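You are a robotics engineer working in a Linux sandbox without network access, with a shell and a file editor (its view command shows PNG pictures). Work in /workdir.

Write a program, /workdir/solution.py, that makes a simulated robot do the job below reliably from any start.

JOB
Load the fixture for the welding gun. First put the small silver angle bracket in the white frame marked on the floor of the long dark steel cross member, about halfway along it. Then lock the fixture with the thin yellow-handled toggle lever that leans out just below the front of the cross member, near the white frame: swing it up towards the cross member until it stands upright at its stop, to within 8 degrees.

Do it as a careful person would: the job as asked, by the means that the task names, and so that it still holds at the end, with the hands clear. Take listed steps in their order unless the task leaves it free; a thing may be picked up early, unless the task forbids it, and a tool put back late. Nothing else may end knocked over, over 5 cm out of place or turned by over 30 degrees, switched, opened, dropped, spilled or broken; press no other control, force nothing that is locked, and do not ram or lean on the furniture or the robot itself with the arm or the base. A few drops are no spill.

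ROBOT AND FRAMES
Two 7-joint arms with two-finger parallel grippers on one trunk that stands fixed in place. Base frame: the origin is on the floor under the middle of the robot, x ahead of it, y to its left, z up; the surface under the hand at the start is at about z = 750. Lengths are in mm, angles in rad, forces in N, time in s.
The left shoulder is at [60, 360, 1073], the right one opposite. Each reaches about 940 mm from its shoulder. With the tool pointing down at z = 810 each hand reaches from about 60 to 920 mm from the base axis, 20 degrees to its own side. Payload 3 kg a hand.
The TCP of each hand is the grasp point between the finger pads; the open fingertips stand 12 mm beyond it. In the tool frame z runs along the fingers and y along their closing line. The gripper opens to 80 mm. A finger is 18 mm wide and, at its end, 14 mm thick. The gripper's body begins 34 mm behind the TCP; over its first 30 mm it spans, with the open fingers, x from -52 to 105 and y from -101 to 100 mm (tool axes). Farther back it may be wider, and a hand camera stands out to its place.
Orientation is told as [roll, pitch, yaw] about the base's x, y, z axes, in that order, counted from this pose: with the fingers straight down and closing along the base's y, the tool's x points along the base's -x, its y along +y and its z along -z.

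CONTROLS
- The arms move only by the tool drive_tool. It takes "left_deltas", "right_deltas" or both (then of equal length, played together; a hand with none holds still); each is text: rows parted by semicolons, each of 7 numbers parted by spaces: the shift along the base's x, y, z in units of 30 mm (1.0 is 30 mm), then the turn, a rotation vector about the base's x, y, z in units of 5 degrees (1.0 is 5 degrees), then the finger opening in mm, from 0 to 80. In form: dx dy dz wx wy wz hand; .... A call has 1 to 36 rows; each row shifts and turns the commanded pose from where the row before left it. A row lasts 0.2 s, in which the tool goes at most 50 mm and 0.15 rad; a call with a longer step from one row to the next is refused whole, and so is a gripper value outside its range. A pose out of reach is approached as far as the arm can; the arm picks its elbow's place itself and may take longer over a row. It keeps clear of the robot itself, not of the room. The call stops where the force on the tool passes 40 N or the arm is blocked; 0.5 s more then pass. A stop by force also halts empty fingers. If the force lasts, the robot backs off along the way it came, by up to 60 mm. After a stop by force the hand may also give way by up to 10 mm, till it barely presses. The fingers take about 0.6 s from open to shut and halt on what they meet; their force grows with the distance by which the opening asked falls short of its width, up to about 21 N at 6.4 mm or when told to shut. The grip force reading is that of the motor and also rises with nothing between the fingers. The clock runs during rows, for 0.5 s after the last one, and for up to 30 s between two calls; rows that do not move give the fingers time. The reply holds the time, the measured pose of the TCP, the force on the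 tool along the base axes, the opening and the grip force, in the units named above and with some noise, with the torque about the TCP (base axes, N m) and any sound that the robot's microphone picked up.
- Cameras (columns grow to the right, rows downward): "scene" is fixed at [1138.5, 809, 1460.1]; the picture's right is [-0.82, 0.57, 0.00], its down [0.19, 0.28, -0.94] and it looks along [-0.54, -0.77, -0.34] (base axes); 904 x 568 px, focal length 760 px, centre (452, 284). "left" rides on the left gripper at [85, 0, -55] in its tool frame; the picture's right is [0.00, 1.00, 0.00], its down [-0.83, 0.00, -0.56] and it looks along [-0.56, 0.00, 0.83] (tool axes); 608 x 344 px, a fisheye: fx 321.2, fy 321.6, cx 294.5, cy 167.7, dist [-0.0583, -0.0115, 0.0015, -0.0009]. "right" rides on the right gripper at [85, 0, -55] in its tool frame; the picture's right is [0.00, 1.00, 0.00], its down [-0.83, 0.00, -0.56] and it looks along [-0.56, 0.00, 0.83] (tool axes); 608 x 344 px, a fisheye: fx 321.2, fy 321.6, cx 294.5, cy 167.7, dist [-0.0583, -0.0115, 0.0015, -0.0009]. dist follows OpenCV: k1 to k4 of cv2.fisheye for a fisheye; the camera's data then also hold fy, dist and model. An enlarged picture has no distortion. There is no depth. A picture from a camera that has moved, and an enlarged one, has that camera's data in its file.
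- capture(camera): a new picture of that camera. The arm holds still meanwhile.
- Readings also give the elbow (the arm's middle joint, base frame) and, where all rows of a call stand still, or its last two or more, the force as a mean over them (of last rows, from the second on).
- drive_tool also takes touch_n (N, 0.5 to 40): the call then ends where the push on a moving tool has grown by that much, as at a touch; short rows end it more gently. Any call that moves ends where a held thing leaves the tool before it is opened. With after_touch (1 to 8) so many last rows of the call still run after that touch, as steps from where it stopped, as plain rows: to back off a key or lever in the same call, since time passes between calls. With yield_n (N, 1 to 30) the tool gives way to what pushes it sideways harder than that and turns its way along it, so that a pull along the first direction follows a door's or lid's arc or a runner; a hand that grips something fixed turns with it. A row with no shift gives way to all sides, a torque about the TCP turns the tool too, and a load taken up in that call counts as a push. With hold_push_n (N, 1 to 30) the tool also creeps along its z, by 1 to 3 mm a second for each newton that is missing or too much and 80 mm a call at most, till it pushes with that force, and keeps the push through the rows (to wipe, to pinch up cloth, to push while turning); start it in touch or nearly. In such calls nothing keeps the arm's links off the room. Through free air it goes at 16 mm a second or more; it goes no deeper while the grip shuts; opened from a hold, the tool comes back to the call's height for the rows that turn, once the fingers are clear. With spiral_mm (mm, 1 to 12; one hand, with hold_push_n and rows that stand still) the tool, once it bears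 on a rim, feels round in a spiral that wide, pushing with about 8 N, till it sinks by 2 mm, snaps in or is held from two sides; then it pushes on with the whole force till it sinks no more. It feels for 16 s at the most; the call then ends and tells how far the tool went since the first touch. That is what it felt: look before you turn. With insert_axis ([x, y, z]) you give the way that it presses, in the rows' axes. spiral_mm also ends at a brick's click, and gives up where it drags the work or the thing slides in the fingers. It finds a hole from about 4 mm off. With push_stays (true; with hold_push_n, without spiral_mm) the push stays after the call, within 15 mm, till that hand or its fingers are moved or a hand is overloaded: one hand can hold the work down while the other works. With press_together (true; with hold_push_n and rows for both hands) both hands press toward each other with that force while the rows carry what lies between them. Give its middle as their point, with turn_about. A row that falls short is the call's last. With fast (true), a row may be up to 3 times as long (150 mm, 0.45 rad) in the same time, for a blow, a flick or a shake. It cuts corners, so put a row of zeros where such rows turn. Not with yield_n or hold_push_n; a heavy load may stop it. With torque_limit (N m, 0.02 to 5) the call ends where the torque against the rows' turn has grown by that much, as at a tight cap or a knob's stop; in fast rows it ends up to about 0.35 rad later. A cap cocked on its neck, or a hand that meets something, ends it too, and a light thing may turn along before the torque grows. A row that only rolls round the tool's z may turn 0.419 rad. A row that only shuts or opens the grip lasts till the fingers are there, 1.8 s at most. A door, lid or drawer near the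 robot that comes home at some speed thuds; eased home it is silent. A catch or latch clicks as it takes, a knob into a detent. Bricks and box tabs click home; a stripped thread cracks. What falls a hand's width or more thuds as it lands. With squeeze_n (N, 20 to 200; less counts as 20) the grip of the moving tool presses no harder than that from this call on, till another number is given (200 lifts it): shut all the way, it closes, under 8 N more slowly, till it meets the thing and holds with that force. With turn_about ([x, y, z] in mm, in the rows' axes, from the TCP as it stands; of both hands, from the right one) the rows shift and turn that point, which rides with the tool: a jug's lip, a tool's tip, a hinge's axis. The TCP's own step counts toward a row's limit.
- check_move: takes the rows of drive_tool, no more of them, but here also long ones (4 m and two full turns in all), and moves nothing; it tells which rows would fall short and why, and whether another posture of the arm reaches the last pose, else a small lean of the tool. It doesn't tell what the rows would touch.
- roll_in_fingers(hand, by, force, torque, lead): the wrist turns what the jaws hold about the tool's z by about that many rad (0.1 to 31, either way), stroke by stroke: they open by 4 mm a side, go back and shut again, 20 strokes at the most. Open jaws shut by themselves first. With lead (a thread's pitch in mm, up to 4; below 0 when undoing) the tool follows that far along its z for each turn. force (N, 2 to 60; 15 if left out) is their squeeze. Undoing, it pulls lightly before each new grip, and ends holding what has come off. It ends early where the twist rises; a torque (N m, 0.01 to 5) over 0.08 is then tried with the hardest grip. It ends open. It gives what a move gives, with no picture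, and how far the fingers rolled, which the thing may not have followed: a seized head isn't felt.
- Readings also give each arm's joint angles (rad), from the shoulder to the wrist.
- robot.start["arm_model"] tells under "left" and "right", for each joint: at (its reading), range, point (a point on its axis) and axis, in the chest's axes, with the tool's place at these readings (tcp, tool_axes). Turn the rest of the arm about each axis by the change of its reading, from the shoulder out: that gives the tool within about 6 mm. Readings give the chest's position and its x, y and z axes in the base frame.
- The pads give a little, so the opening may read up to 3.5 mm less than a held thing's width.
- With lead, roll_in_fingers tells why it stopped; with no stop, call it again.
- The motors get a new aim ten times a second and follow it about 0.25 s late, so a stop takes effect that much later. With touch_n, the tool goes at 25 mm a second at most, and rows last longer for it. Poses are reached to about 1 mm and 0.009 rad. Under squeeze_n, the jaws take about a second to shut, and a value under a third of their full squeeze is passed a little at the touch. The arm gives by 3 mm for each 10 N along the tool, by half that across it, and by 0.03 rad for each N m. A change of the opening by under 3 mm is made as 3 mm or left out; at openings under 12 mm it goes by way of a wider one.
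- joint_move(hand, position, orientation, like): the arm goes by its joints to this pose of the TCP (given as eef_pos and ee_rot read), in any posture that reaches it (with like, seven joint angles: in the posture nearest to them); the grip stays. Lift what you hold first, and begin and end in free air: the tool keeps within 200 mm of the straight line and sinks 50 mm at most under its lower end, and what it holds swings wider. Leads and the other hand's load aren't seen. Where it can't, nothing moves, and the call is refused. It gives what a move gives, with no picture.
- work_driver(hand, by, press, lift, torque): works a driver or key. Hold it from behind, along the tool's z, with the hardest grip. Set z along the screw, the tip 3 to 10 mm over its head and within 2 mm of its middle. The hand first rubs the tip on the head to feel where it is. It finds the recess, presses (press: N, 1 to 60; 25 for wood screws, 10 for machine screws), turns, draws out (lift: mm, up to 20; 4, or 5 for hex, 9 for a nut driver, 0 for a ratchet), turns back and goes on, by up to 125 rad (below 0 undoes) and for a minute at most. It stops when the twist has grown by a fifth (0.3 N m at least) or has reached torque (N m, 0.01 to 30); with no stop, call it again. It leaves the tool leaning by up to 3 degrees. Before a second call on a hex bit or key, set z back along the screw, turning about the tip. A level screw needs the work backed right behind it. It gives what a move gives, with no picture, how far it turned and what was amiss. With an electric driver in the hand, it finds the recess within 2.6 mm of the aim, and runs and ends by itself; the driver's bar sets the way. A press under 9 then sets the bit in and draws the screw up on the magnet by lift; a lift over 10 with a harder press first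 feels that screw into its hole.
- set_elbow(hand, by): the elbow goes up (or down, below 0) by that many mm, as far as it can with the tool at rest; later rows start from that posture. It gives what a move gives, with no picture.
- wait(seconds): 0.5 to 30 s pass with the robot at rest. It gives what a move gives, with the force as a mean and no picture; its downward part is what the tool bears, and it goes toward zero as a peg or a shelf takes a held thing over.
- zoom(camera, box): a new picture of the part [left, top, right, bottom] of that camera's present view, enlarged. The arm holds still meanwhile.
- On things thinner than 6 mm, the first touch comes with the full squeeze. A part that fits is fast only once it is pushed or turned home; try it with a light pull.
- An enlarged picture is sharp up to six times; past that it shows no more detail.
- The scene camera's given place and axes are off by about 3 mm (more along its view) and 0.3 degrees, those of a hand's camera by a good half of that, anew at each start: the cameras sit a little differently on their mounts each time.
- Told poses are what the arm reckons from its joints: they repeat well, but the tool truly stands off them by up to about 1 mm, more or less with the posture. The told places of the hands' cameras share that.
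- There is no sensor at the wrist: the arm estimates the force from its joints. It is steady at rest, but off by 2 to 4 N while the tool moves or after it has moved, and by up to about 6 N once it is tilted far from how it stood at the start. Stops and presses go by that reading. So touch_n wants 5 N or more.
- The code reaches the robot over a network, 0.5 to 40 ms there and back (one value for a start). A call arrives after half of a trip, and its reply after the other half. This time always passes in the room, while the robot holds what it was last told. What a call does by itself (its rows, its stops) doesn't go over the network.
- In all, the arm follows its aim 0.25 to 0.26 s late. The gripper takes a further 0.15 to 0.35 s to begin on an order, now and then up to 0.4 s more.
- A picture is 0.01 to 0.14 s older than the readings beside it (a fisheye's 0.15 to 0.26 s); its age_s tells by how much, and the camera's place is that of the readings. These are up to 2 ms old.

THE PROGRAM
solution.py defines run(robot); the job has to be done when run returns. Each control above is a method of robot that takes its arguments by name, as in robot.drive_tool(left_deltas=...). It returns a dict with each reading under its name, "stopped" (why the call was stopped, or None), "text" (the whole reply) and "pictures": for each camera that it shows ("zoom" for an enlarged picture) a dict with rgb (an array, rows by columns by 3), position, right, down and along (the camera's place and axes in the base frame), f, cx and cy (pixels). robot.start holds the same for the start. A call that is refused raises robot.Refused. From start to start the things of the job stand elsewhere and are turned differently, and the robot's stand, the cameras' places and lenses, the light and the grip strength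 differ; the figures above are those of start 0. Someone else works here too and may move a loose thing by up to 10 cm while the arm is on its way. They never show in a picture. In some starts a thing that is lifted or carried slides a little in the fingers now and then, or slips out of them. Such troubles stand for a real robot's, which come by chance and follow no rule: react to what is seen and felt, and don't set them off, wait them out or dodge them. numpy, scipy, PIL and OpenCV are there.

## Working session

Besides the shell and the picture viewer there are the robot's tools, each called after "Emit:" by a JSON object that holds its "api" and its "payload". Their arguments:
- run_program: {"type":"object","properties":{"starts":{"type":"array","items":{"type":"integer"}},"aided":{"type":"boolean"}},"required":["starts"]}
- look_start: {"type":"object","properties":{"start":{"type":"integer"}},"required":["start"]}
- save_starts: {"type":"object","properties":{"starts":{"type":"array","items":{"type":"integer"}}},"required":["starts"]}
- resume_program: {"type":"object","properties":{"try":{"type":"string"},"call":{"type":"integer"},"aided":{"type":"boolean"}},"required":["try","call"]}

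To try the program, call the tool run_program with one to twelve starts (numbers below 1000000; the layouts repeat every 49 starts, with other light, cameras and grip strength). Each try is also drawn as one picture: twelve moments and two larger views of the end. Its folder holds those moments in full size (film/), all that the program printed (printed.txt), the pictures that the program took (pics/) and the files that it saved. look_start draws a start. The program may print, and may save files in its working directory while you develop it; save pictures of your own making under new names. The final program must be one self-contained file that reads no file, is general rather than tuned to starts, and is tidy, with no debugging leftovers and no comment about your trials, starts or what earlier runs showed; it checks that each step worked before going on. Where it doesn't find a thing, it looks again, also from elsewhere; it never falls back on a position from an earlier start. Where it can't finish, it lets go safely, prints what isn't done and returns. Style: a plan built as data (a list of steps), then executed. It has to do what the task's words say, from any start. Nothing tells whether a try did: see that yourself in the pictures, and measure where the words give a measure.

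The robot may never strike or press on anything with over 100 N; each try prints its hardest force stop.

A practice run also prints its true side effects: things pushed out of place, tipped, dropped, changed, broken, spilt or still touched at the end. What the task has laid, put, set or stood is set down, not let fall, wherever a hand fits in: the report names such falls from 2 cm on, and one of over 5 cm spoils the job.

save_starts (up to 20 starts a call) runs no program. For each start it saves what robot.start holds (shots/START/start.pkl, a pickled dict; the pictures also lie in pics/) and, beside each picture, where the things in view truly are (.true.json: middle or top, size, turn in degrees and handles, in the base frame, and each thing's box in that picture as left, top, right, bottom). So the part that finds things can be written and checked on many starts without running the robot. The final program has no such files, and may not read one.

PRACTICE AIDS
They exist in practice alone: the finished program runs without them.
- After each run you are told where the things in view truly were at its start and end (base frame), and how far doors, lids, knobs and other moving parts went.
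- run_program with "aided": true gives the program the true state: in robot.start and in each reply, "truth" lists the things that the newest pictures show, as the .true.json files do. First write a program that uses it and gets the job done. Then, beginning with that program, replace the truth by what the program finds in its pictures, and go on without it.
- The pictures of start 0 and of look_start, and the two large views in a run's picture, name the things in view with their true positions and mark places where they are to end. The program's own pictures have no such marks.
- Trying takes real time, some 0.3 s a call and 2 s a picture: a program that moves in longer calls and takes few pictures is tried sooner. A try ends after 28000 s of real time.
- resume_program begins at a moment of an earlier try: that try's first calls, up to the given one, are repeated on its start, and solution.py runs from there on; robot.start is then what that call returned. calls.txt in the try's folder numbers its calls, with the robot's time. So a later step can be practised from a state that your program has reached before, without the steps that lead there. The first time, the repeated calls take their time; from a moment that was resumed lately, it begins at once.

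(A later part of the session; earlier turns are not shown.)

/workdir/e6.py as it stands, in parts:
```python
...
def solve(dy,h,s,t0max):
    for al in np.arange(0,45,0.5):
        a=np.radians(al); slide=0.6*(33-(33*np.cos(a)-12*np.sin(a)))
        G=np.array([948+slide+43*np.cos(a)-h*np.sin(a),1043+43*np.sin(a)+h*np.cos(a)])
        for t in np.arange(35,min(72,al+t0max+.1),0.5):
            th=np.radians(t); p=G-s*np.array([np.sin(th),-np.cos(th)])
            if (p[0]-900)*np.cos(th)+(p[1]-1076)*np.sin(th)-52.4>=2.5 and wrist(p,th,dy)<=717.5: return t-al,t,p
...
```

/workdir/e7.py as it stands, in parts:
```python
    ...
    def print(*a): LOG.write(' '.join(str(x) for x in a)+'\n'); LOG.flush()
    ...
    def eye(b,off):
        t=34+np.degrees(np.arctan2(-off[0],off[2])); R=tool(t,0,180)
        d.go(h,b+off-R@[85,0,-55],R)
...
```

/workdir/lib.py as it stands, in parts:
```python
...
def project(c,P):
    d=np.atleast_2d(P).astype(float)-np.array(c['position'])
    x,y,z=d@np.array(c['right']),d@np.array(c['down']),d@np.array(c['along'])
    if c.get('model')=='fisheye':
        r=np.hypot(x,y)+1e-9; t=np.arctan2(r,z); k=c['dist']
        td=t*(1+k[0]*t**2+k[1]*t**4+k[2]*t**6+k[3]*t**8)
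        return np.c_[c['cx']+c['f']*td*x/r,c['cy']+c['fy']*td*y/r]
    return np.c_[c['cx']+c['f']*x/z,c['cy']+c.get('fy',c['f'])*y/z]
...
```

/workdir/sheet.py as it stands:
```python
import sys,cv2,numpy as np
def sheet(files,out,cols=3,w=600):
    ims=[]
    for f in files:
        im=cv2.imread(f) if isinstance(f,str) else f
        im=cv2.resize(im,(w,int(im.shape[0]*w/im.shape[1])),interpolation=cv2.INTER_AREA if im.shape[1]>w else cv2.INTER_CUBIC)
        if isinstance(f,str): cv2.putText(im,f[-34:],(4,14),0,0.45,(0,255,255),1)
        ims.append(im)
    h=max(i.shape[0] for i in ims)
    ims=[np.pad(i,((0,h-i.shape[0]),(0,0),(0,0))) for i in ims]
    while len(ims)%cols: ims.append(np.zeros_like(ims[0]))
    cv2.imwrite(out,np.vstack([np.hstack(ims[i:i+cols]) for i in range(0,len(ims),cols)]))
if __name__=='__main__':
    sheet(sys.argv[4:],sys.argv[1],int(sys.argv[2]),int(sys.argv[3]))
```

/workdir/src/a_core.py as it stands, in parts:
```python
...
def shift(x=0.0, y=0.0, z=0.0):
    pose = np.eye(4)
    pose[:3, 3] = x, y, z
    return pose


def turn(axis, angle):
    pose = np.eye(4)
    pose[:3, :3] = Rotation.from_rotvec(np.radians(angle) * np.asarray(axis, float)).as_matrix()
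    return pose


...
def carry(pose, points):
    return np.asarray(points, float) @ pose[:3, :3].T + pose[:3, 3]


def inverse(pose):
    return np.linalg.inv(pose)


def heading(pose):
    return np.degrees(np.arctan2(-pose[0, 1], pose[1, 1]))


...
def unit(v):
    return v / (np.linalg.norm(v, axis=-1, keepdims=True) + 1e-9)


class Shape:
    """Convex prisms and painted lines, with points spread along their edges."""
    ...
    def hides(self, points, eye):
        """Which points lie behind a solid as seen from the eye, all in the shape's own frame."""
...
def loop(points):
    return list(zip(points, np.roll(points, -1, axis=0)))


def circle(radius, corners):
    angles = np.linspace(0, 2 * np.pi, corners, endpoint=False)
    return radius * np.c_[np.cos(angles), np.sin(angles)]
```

View /workdir/v/a.png

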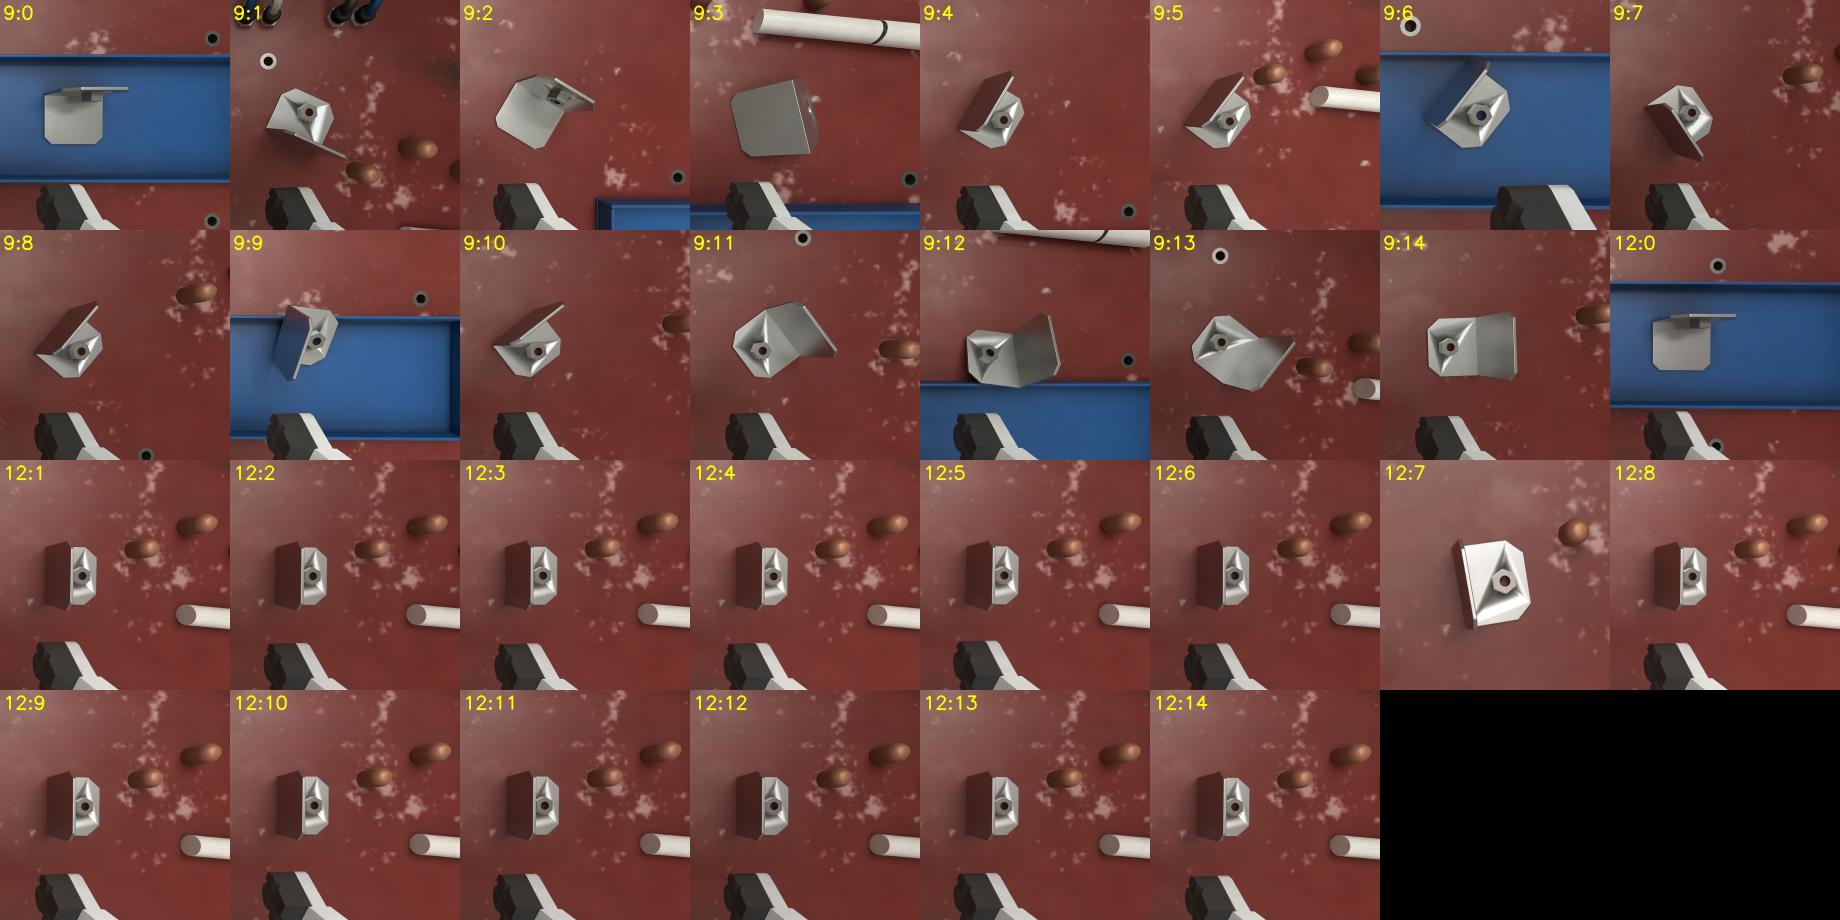

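```bash
cd /workdir && cat > src/b_models.py <<'E'


# ---------------------------------------------------------------- what the things look like

TABLE_Z = 750.0

# The bracket's origin is the middle of its foot's underside; x runs from the toe to the upright.
FOOT = [(20, -25), (20, 25), (-16.5, 25), (-22, 19.5), (-22, -19.5), (-16.5, -25)]
UPRIGHT = [(-25, 0), (25, 0), (25, 35), (16, 44), (-16, 44), (-25, 35)]
BRACKET = Shape([
    ([(x, y, 0) for x, y in FOOT], 2 * Z),
    ([(20, y, z) for y, z in UPRIGHT], 2 * X),
    ([(20, y, 27 + z) for y, z in circle(7.5, 6)], -6 * X),
])
BRACKET_MIDDLE = np.array([8.0, 0.0, 14.0])
STANDING = np.eye(4)
ON_BACK = turn(Y, 90)
RESTING = [STANDING, ON_BACK, turn(X, 90), turn(X, -90), turn(Y, -135)]

# The frame's origin is where the bracket's origin belongs; its thick bar marks the upright's side.
FRAME = Shape(lines=[line for outline in (
    [(-28, -31), (34, -31), (34, 31), (-28, 31)],
    [(-25.5, -28.5), (26.5, -28.5), (26.5, 28.5), (-25.5, 28.5)],
    *(circle(radius, 14) + (0, side) for radius in (11.2, 14) for side in (-50, 50)),
) for line in loop([(x, y, 0) for x, y in outline])])
E
cat > src/c_vision.py <<'E'


# ---------------------------------------------------------------- fitting shapes to pictures

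class View:
    """A picture with its camera, and the fingers that may hide something in it."""

    def __init__(self, picture, fingers=None):
        self.rgb = np.ascontiguousarray(picture["rgb"])
        self.eye = np.array(picture["position"], float)
        self.axes = np.array([picture["right"], picture["down"], picture["along"]], float)
        self.focal = np.array([picture["f"], picture.get("fy", picture["f"])], float)
        self.centre = np.array([picture["cx"], picture["cy"]], float)
        self.fisheye = picture["dist"] if picture.get("model") == "fisheye" else None
        self.size = np.array(self.rgb.shape[1::-1])
        self.fingers = fingers
        self.grains = {}

    def project(self, points):
        local = (np.asarray(points, float) - self.eye) @ self.axes.T
        if self.fisheye is None:
            return self.centre + self.focal * local[..., :2] / np.maximum(local[..., 2:], 1e-3)
        angle = np.arctan2(np.linalg.norm(local[..., :2], axis=-1, keepdims=True), local[..., 2:])
        angle = np.minimum(angle, 1.4)
        bent = angle * (1 + sum(k * angle ** (2 * i + 2) for i, k in enumerate(self.fisheye)))
        return self.centre + self.focal * bent * unit(local[..., :2])

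    def pixels_per_mm(self, point):
        return self.focal[0] / np.linalg.norm(np.asarray(point) - self.eye)

    def sees(self, points):
        pixels = self.project(points)
        seen = np.all((pixels > 2) & (pixels < self.size - 3), axis=-1)
        if self.fingers:
            tool, shape = self.fingers
            seen &= ~shape.hides(carry(inverse(tool), points), carry(inverse(tool), self.eye))
        return seen

    def sample(self, image, pixels):
        grid = pixels.reshape(-1, pixels.shape[-2], 2).astype(np.float32)
        values = cv2.remap(image, grid, None, cv2.INTER_LINEAR)
        return values.reshape(pixels.shape[:-1] + image.shape[2:])

    def grain(self, blur):
        """Edge strength (0 to 1) and direction as a doubled angle, spread over blur pixels."""
        blur = 2 ** (round(2 * np.log2(blur)) / 2) if blur > 0.7 else 0
        if 0 not in self.grains:
            image = cv2.GaussianBlur(np.sqrt(self.rgb.astype(np.float32)), (0, 0), 0.9)
            gx, gy = cv2.Sobel(image, -1, 1, 0), cv2.Sobel(image, -1, 0, 1)
            energy = (gx * gx + gy * gy).sum(2)
            weak = 6 * np.median(energy) + 0.3
            around = cv2.dilate(energy, np.ones((3, 3)))
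            field = np.dstack([(gx * gx - gy * gy).sum(2), 2 * (gx * gy).sum(2)])
            self.grains[0] = field / (around + weak)[..., None]
        if blur not in self.grains:
            self.grains[blur] = cv2.GaussianBlur(self.grains[0], (0, 0), blur) * np.hypot(1, blur / 1.2)
        return self.grains[blur]

    def edges(self, shape, pose, every=1):
        """The shape's visible edge points, their normals in the picture and their lengths in mm."""
        points, steps = shape.points[::every], shape.steps[::every] @ pose[:3, :3].T
        shown = ~shape.hides(points, carry(inverse(pose), self.eye))
        points = carry(pose, points)
        shown &= self.sees(points)
        points, steps = points[shown], steps[shown]
        along = self.project(points + steps) - self.project(points)
        lengths = every * np.linalg.norm(along, axis=1) / self.pixels_per_mm(pose[:3, 3])
        return points, unit(along)[:, ::-1] * (1, -1), lengths

    def support(self, pixels, normals, blur):
        """How well the picture bears out edges with these normals, from 0 to 1."""
        if not pixels.size:
            return np.zeros(pixels.shape[:-1])
        field = self.sample(self.grain(blur), pixels)
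        nx, ny = normals.T
        match = field[..., 0] * (nx * nx - ny * ny) + field[..., 1] * 2 * nx * ny
        return np.clip(match * np.clip(3 * match / (np.linalg.norm(field, axis=-1) + 1e-6) - 2, 0, 1), 0, 1)


Fit = namedtuple("Fit", "pose share score")
EXPECTED_SUPPORT = 0.35


def rate(shape, pose, views):
    """The share of the shape's edges that the views bear out, and a score to rank poses by."""
    found = total = 0.0
    for view in views:
        points, normals, lengths = view.edges(shape, pose)
        offsets = np.array([-0.7, 0, 0.7])[:, None, None] * normals
        found += view.support(view.project(points) + offsets, normals, 0).max(0) @ lengths
        total += lengths.sum()
    return Fit(pose, found / max(total, 60), (found - EXPECTED_SUPPORT * total) / len(views))


def refine(shape, pose, views, reach=4.0, free=(1, 1, 1, 1, 1, 1)):
    """Pull the shape's edges onto those in the views. free: shifts along and turns about x, y, z."""
    free = np.array(free) * (1, 1, 1, 0.04, 0.04, 0.04)
    spread = np.linspace(-2, 2, 13)
    for width in np.geomspace(reach, 0.35, 12):
        pivot = carry(pose, shape.points.mean(0))
        normal, pull = 0.5 * np.eye(6), np.zeros(6)
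        for view in views:
            points, normals, lengths = view.edges(shape, pose)
            scale = view.pixels_per_mm(pivot)
            pixels, offsets = view.project(points), spread * max(width * scale, 1.0)
            support = view.support(pixels + offsets[:, None, None] * normals, normals, width * scale / 4)
            belief = support ** 2 * np.exp(-spread ** 2 / 2)[:, None] + 1e-6
            errors = offsets @ belief / belief.sum(0) / scale
            weights = lengths * belief.max(0)
            moves = np.stack([np.sum((view.project(points + d) - pixels) * normals, 1) for d in (X, Y, Z)], 1)
            slopes = np.hstack([moves, np.cross(points - pivot, moves)]) * free / scale
            normal += slopes.T @ (slopes * weights[:, None])
            pull += slopes.T @ (weights * errors)
        step = 1.3 * free * np.linalg.solve(normal, pull)
        pose = shift(*(pivot + step[:3])) @ turn(step[3:], np.degrees(1)) @ shift(*-pivot) @ pose
    return rate(shape, pose, views)


def search(shape, poses, views, radius, keep=24, pitch=3.0):
    """Slide each pose over the level area within the radius; refine the best and return the winner."""
    steps = np.arange(-radius, radius + 0.1, pitch)
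    slides = np.array([(x, y, 0) for x in steps for y in steps if np.hypot(x, y) <= radius + pitch])
    ranked = []
    for pose in poses:
        scores = np.zeros(len(slides))
        for view in views:
            points, normals, lengths = view.edges(shape, pose, every=2)
            blur = 0.5 * pitch * view.pixels_per_mm(pose[:3, 3])
            support = view.support(view.project(slides[:, None] + points), normals, blur)
            scores += (support - EXPECTED_SUPPORT) @ lengths
        ranked.append((scores.max(), shift(*slides[scores.argmax()]) @ pose))
    ranked.sort(key=lambda entry: -entry[0])
    best = max((refine(shape, pose, views) for _, pose in ranked[:keep]), key=lambda fit: fit.score)
    return max(best, refine(shape, best.pose, views, 2.0), key=lambda fit: fit.score)


def lying(attitude, spot, lift=0.0):
    """The bracket in this attitude with its middle over the spot and its lowest point on its level."""
    pose = at((0, 0, 0), attitude)
    middle, lowest = carry(pose, BRACKET_MIDDLE), carry(pose, BRACKET.corners)[:, 2].min()
    return at((spot[0] - middle[0], spot[1] - middle[1], spot[2] + lift - lowest), pose)
E
cat > dv.py <<'E'
import glob,pickle,time,sys
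_src=''.join(open(f).read() for f in sorted(glob.glob('/workdir/src/[a-y]_*.py')))
exec(compile(_src,'main','exec'))
from sheet import sheet
import lib
np.set_printoptions(precision=1,suppress=True,linewidth=160)
def draw(view,shape,pose,label='',col=(0,255,0),im=None):
    im=view.rgb[:,:,::-1].copy() if im is None else im
    p,n,l=view.edges(shape,pose)
    for u in view.project(p): cv2.circle(im,tuple(int(round(x*16)) for x in u),24,col,-1,cv2.LINE_AA,4)
    cv2.putText(im,label,(6,40),0,1.2,(0,255,255),2); return im
def desc(pose):
    return '%s tilt %.1f yaw %.1f'%(carry(pose,[0,0,22]).round(1),np.degrees(np.arccos(np.clip(pose[2,2],-1,1))),heading(pose)-90)
E
cat > t9.py <<'E'
from dv import *
ims=[]
D=pickle.load(open('runs/012_start9/data.pkl','rb'))+pickle.load(open('runs/012_start12/data.pkl','rb'))[:2]
rng=np.random.default_rng(0)
for k,d in enumerate(D):
    V=[View(v['zoom']) for v in d['views']]; t=d['truth']; c=np.r_[np.array(t['centre'][:2])+rng.uniform(-8,8,2),751.5]
    t0=time.time()
    poses=[lying(turn(Z,a)@r,c) for r in RESTING for a in range(0,360,10)]
    f=search(BRACKET,poses,[V[1],V[3]],24)
    print(k,t['centre'],t['tilt'],t['yaw'],'|',desc(f.pose),'%.2f %.0f'%(f.share,f.score),'%.1fs'%(time.time()-t0),'%.2f'%rate(BRACKET,f.pose,[V[2]]).share)
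    ims.append(draw(V[2],BRACKET,f.pose,str(k))[100:508,100:508])
sheet(ims,'v/a.png',6,300)
E
python t9.py
```

```text
0 [320.0, 24.0, 775.0] 0 -90.0 | [318.2  23.7 774. ] tilt 0.5 yaw -90.2 0.56 113 2.6s 0.26
1 [575.0, 112.0, 772.0] 90 -115.0 | [574.2 110.9 768. ] tilt 5.8 yaw 65.2 0.44 45 2.5s 0.41
2 [444.0, 233.0, 772.0] 0 -121.0 | [443.6 233.7 767.9] tilt 0.6 yaw -120.6 0.67 176 2.4s 0.34
3 [440.0, 7.0, 752.0] 135 13.0 | [439.7   6.8 749.7] tilt 137.1 yaw 13.3 0.63 134 2.3s 0.18
4 [473.0, 219.0, 772.0] 90 149.0 | [472.4 220.3 771.5] tilt 90.6 yaw -210.5 0.61 151 2.3s 0.35
5 [495.0, 103.0, 772.0] 90 143.0 | [495.  104.9 771.3] tilt 90.4 yaw -217.3 0.64 172 2.8s 0.20
6 [333.0, 59.0, 775.0] 90 142.0 | [332.4  59.6 774.7] tilt 90.2 yaw -217.9 0.62 153 2.2s 0.19
7 [495.0, 162.0, 772.0] 90 -147.0 | [497.5 163.6 768.9] tilt 0.7 yaw 32.9 0.47 63 2.0s 0.10
8 [485.0, 166.0, 772.0] 90 140.0 | [485.  166.4 770.7] tilt 90.2 yaw -220.3 0.67 187 2.1s 0.44
9 [346.0, 12.0, 783.0] 90 173.0 | [345.8  12.2 782.8] tilt 90.6 yaw -186.7 0.60 143 2.0s 0.37
10 [510.0, 190.0, 772.0] 90 128.0 | [510.5 191.6 770.6] tilt 90.2 yaw -231.8 0.64 172 2.3s 0.08
11 [532.0, 174.0, 772.0] 90 37.0 | [531.3 173.8 771. ] tilt 90.2 yaw 37.1 0.62 158 2.0s 0.20
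12 [402.0, 28.0, 780.0] 90 -7.0 | [388.4  40.  760.4] tilt 108.8 yaw -108.4 0.36 7 2.1s 0.24
13 [546.0, 138.0, 772.0] 90 -37.0 | [546.7 137.9 770.3] tilt 90.4 yaw -37.3 0.60 140 2.1s 0.27
14 [503.0, 180.0, 772.0] 90 2.0 | [503.4 180.1 771.3] tilt 90.5 yaw 2.0 0.59 125 2.6s 0.39
15 [320.0, -66.0, 775.0] 0 -90.0 | [320.2 -65.9 772.9] tilt 0.7 yaw -90.0 0.58 125 2.4s 0.21
16 [507.0, 120.0, 772.0] 90 180.0 | [509.4 121.5 769.9] tilt 90.4 yaw -180.5 0.58 119 2.3s 0.34
```

```bash
cd /workdir && cat > t10.py <<'E'
from dv import *
D=pickle.load(open('runs/012_start9/data.pkl','rb'))
def truth_pose(t):
    c=np.array(t['centre']); best=[]
    R=turn(Z,t['yaw']+90)@turn(Y,{0:0,90:90,135:-135}[t['tilt']])
    return shift(*c)@R@shift(0,0,-22)
ims=[]
for k in (0,2,4,5,8,10,11):
    d=D[k]; T=truth_pose(d['truth']); o=[]
    for v in d['views']:
        V=View(v['zoom']); f=refine(BRACKET,T,[V],4,(1,1,0,0,0,1)); o.append(str((f.pose-T)[:2,3].round(1))+'%.2f'%f.share)
        if k in (2,11) and v is not d['views'][0]: ims.append(draw(V,BRACKET,f.pose)[130:478,130:478])
    print(k,*o)
sheet(ims,'v/a.png',3,600)
E
python t10.py
```

```text
0 [-0.8  1.8]0.68 [-2.   0.4]0.69 [-0.6  1.3]0.63 [-0.1 -0.8]0.62
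2 [-0.8  3. ]0.68 [-1.1  3.2]0.60 [-1.3 -0.1]0.55 [-1.1 -0.6]0.57
4 [-2.9  0.6]0.57 [0.3 0.9]0.54 [0.  0.4]0.53 [-1.   1.1]0.70
5 [-2.3  0.1]0.49 [-0.4  2.5]0.57 [ 0.4 -1.2]0.60 [-0.   1.3]0.68
8 [-2.   0.4]0.56 [-0.2  1.1]0.63 [-0.6  0. ]0.55 [-0.2 -0.6]0.68
10 [-0.1 -1.7]0.54 [0.  2.8]0.66 [ 0.2 -0. ]0.47 [0.1 0.7]0.62
11 [-0.1  2.1]0.50 [-0.8  0.6]0.65 [-0.7 -1.1]0.57 [-0.3 -0.1]0.65
```

View /workdir/v/a.png

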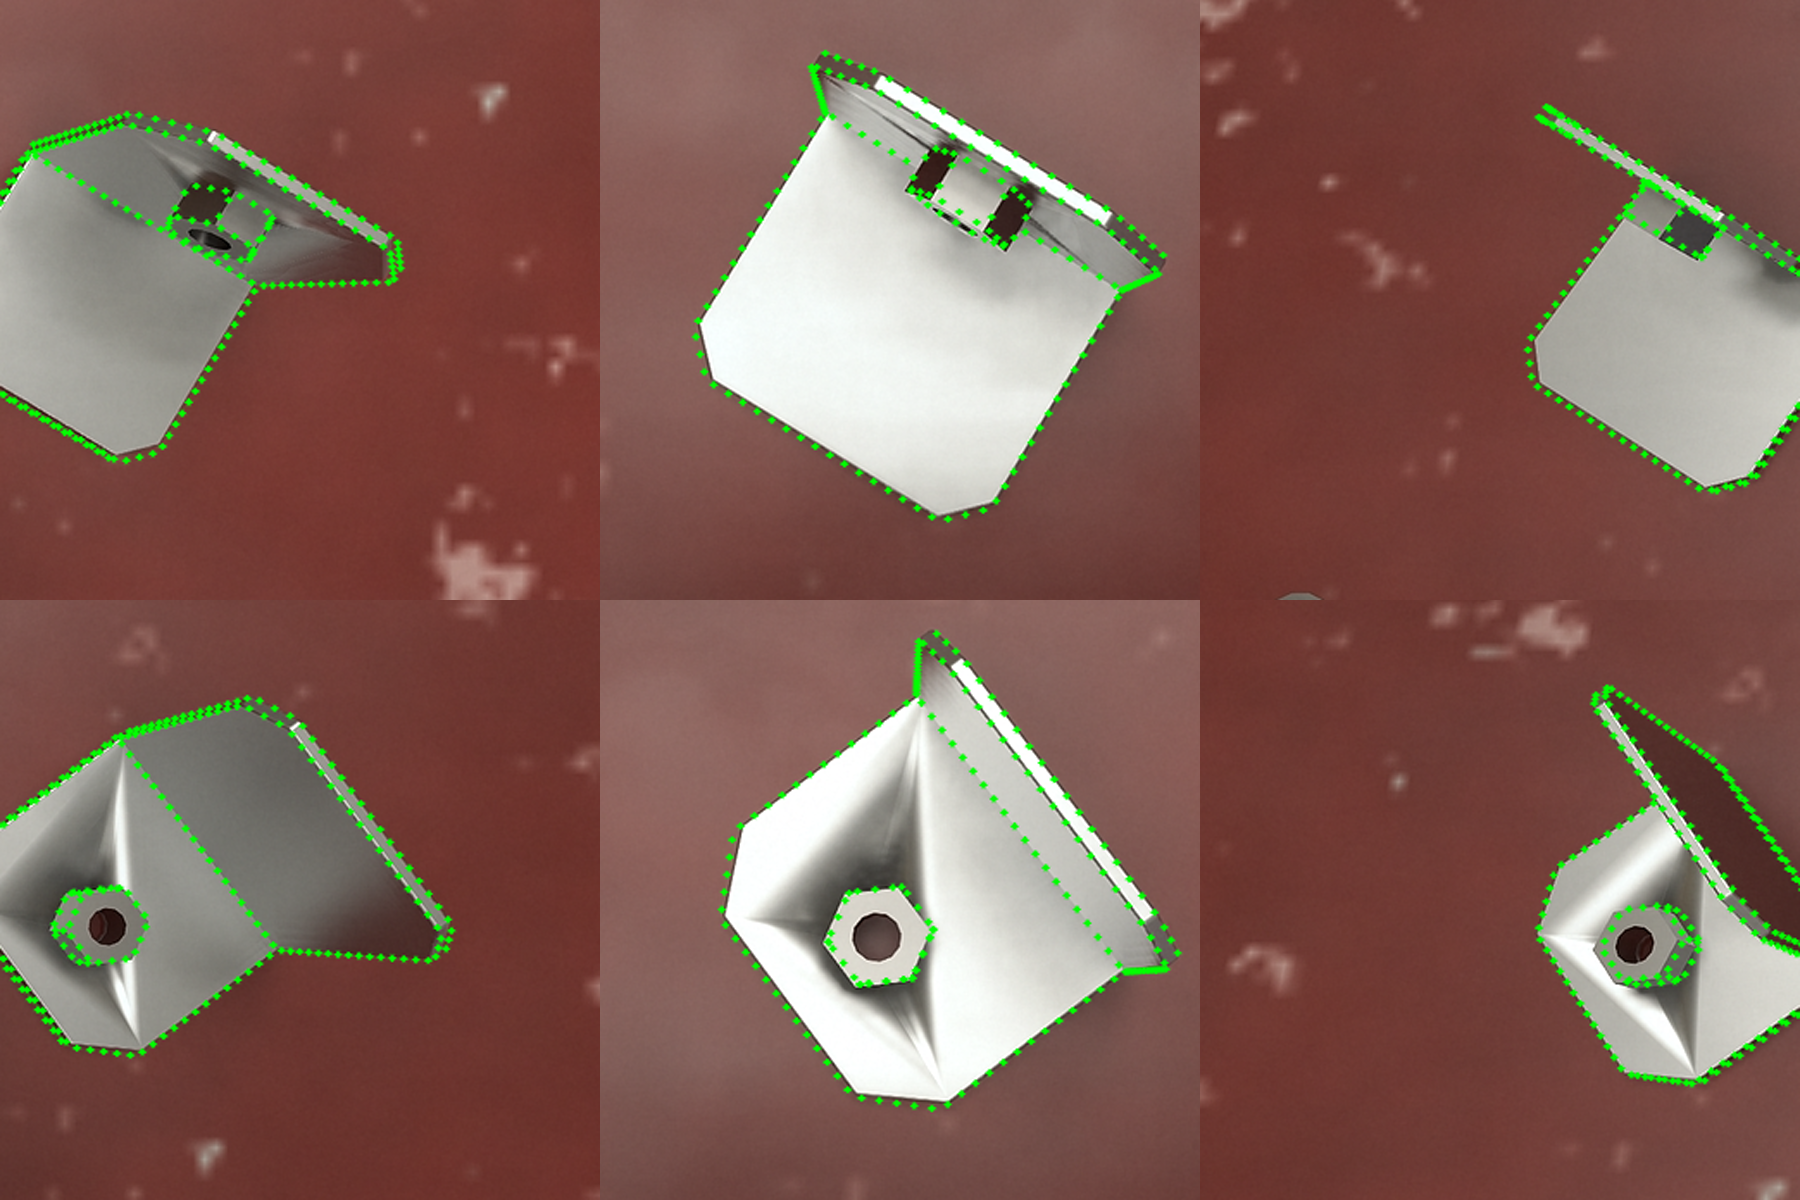

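```bash
cd /workdir && cat > t11.py <<'E'
from dv import *
D=pickle.load(open('runs/012_start9/data.pkl','rb'))
def truth_pose(t):
    c=np.array(t['centre']); R=turn(Z,t['yaw']+90)@turn(Y,{0:0,90:90,135:-135}[t['tilt']])
    return shift(*c)@R@shift(0,0,-22)
def model(p):
    t,cx,cy,uy,uz,nr,nh,nt,hr,L,H=p; i=22-t; e=22-L
    F=[(i,-25),(i,25),(e+cx,25),(e,25-cy),(e,cy-25),(e+cx,-25)]; U=[(-25,0),(25,0),(25,H-uz),(25-uy,H),(uy-25,H),(-25,H-uz)]
    return Shape([([(x,y,0) for x,y in F],t*Z),([(i,y,z) for y,z in U],t*X),([(i,y,nh+z) for y,z in circle(nr,6)],-nt*X)],
       [l for x in (i-nt,22) for l in loop([(x,y,nh+z) for y,z in circle(hr,6)])],spacing=1.5)
p=np.array([2,5.5,5.5,9,9,8,27.5,6,3.4,44,44.])
items=[]
for k in (0,1,2,3,4,6,8,11,13,14):
    for v in D[k]['views'][1:]:
        V=View(v['zoom']); items.append([V,truth_pose(D[k]['truth'])])
for it in range(3):
    M=model(p)
    for i in items: f=refine(M,i[1],[i[0]],4 if it==0 else 1); i[1]=f.pose
    def sc(p):
        M=model(p); return np.mean([rate(M,T,[V]).score for V,T in items])
    for j in range(len(p)):
        c=[p+np.eye(len(p))[j]*d for d in (-.6,-.3,-.15,0,.15,.3,.6)]; s=[sc(x) for x in c]; p=c[int(np.argmax(s))]
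    print(np.round(p,2).tolist(),max(s),np.mean([rate(M,T,[V]).share for V,T in items]))
E
python t11.py
```

```text
[1.85, 5.8, 5.8, 9.0, 9.6, 7.7, 27.8, 6.6, 3.7, 44.0, 44.0] 157.91422852808293 0.6234599875507381
[1.85, 5.8, 5.65, 8.85, 10.2, 7.55, 28.1, 6.9, 3.85, 44.0, 44.0] 169.47979897653113 0.6665527974623858
[1.85, 5.95, 5.65, 8.85, 10.05, 7.55, 28.1, 6.9, 3.85, 44.15, 44.0] 171.08288585871134 0.6770650781709707
```

```bash
cd /workdir && python - <<'E'
import re
s=open('src/b_models.py').read()
a=s.index('FOOT ='); b=s.index('BRACKET_MIDDLE')
s=s[:a]+'''FOOT = [(20.1, -25), (20.1, 25), (-16, 25), (-22, 19.3), (-22, -19.3), (-16, -25)]
UPRIGHT = [(-25, 0), (25, 0), (25, 34), (16, 44), (-16, 44), (-25, 34)]
BRACKET = Shape(
    prisms=[([(x, y, 0) for x, y in FOOT], 1.9 * Z),
            ([(20.1, y, z) for y, z in UPRIGHT], 1.9 * X),
            ([(20.1, y, 28 + z) for y, z in circle(7.5, 6)], -7 * X)],
    lines=[line for x in (13.1, 22) for line in loop([(x, y, 28 + z) for y, z in circle(4, 6)])])
'''+s[b:]
open('src/b_models.py','w').write(s)
E
cat > t12.py <<'E'
from dv import *
C=np.array([pickle.load(open(f'shots/{s}/start.pkl','rb'))['chest position'] for s in range(52)]); print(C.min(0),C.max(0))
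S=pickle.load(open('shots/5/start.pkl','rb')); print(S['chest axes'],S['arm_model']['left']['point'][:2],S['arm_model']['right']['point'][:2],S['arm_model']['right']['range'])
ims=[]
for s in (2,36):
    D=pickle.load(open(f'runs/010_start{s}/data.pkl','rb'))
    for d in D:
        if d['tag'] in ('lever','lever2','locked'): ims.append(d['zoom']['rgb'][:,:,::-1]); print(d['tag'],d['zoom']['position'],[t for t in d['truth'] if 'yellow' in t['name']][0]['pivot'])
sheet(ims,'v/a.png',3,608)
E
python t12.py
```

```text
[  -0.2   -0.2 1072.7] [   0.2    0.3 1073.2]
[[1.0, -0.0002, 0.0], [0.0002, 1.0, 0.0], [0.0, 0.0, 1.0]] [[60.0, 360.0, 0.0], [60.0, 360.0, 0.0]] [[60.0, -360.0, 0.0], [60.0, -360.0, 0.0]] [[-2.86234, 2.86234], [-1.72788, 1.72788], [-2.86234, 2.86234], [0.10472, 3.03687], [-2.86234, 2.86234], [-0.57596, 3.12414], [-3.64774, 2.07694]]
lever [ 674.4  114.2 1230.9] [804.0, 116.0, 952.0]
lever2 [ 676.8  117.3 1117.9] [804.0, 116.0, 952.0]
locked [ 701.4  116.4 1158.4] [804.0, 116.0, 952.0]
lever [ 674.3  314.9 1232.1] [804.0, 316.0, 952.0]
lever2 [ 675.7  317.  1117.4] [804.0, 316.0, 952.0]
locked [ 699.8  316.6 1158. ] [804.0, 316.0, 952.0]
```

View /workdir/v/a.png

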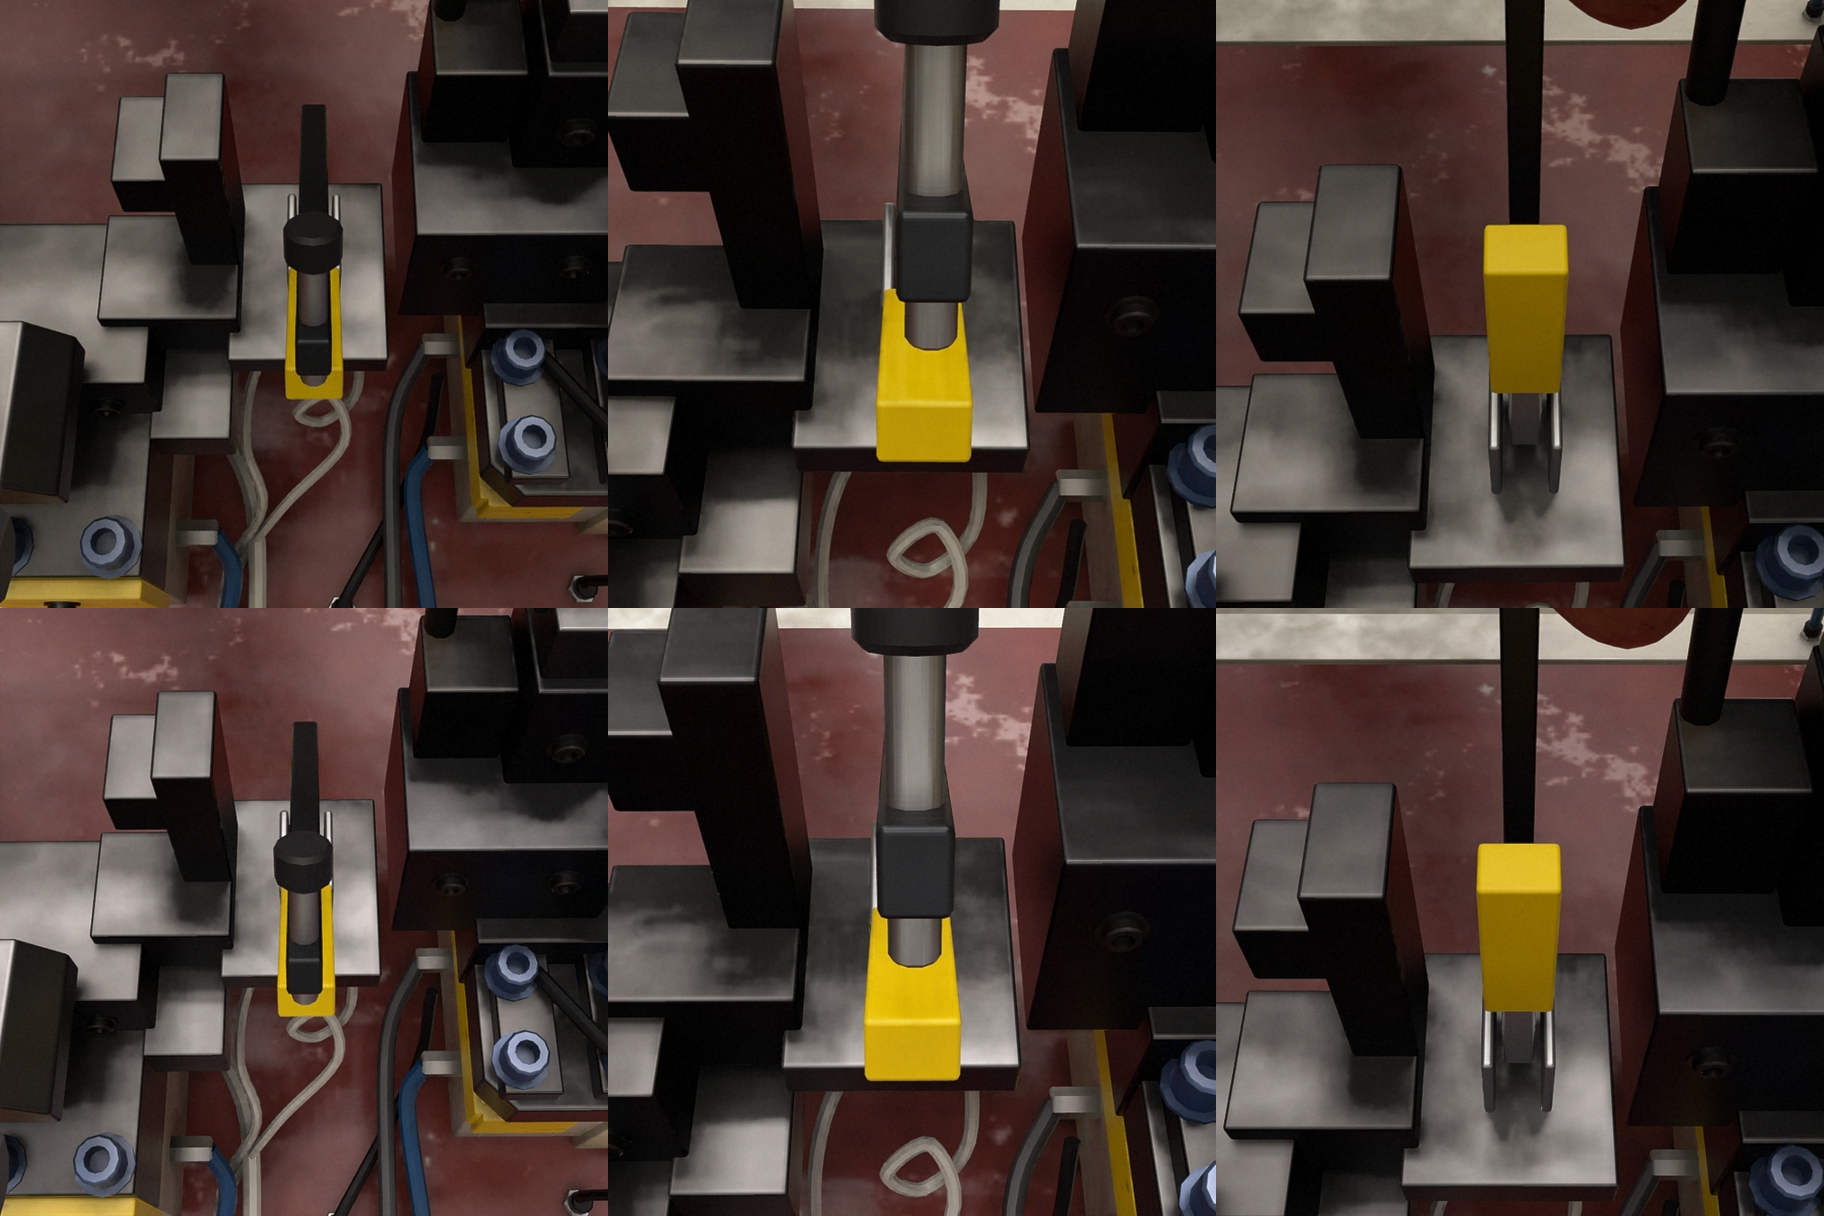

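```bash
cd /workdir && python - <<'E'
s=open('src/c_vision.py').read()
s=s.replace('''def search(shape, poses, views, radius, keep=24, pitch=3.0):
    """Slide each pose over the level area within the radius; refine the best and return the winner."""
    steps = np.arange(-radius, radius + 0.1, pitch)
    slides = np.array([(x, y, 0) for x in steps for y in steps if np.hypot(x, y) <= radius + pitch])
''','''def search(shape, poses, views, extent, pitch=3.0, keep=24, free=ANY_WAY):
    """Slide each pose by up to the extent along x and y; refine the best and return the winner."""
    xs, ys = (np.arange(-half, half + 0.1, pitch) for half in extent)
    slides = np.array([(x, y, 0) for x in xs for y in ys])
''').replace("refine(shape, pose, views) for _","refine(shape, pose, views, 1.3 * pitch, free) for _").replace("refine(shape, best.pose, views, 2.0)","refine(shape, best.pose, views, 2.0, free)").replace("reach=4.0, free=(1, 1, 1, 1, 1, 1))","reach=4.0, free=ANY_WAY)").replace("EXPECTED_SUPPORT = 0.35\n","EXPECTED_SUPPORT = 0.35\nANY_WAY, LEVEL, SLIDING = (1, 1, 1, 1, 1, 1), (1, 1, 1, 0, 0, 1), (1, 1, 0, 0, 0, 1)\n")
s=s.replace('''        grid = pixels.reshape(-1, pixels.shape[-2], 2).astype(np.float32)
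        values = cv2.remap(image, grid, None, cv2.INTER_LINEAR)
        return values.reshape(pixels.shape[:-1] + image.shape[2:])
''','''        return cv2.remap(image, pixels.astype(np.float32), None, cv2.INTER_LINEAR)
''')
open('src/c_vision.py','w').write(s)
E
cat > t13.py <<'E'
from dv import *
import json
ims=[]
for s in range(0,52,3):
    S=pickle.load(open(f'shots/{s}/start.pkl','rb'))
    tr=[t for f in glob.glob(f'shots/{s}/pics/*.true.json') for t in json.load(open(f)) ] if s==0 else None
    V=View(S['pictures']['left']); u=V.project([970,220,1043]).astype(int)
    ims.append(V.rgb[max(0,u[1]-50):u[1]+50,u[0]-130:u[0]+170,::-1].copy())
sheet(ims,'v/a.png',3,600)
print(open(glob.glob('shots/0/pics/*.true.json')[0]).read()[:300])
E
python t13.py
```

```text
{"time_s": 0.0, "things": [{"name": "reinforcing bracket", "centre": [320.0, -85.0, 775.0], "size": [50.0, 44.0, 44.0], "yaw": -90.0, "tilt": 0, "foot_top_z": [753.0, 797.0], "box": [527, 407, 561, 438]}, {"name": "white frame in the cross member", "top": [970.0, 220.0, 1043.0], "size": [62.0, 56.0]
```

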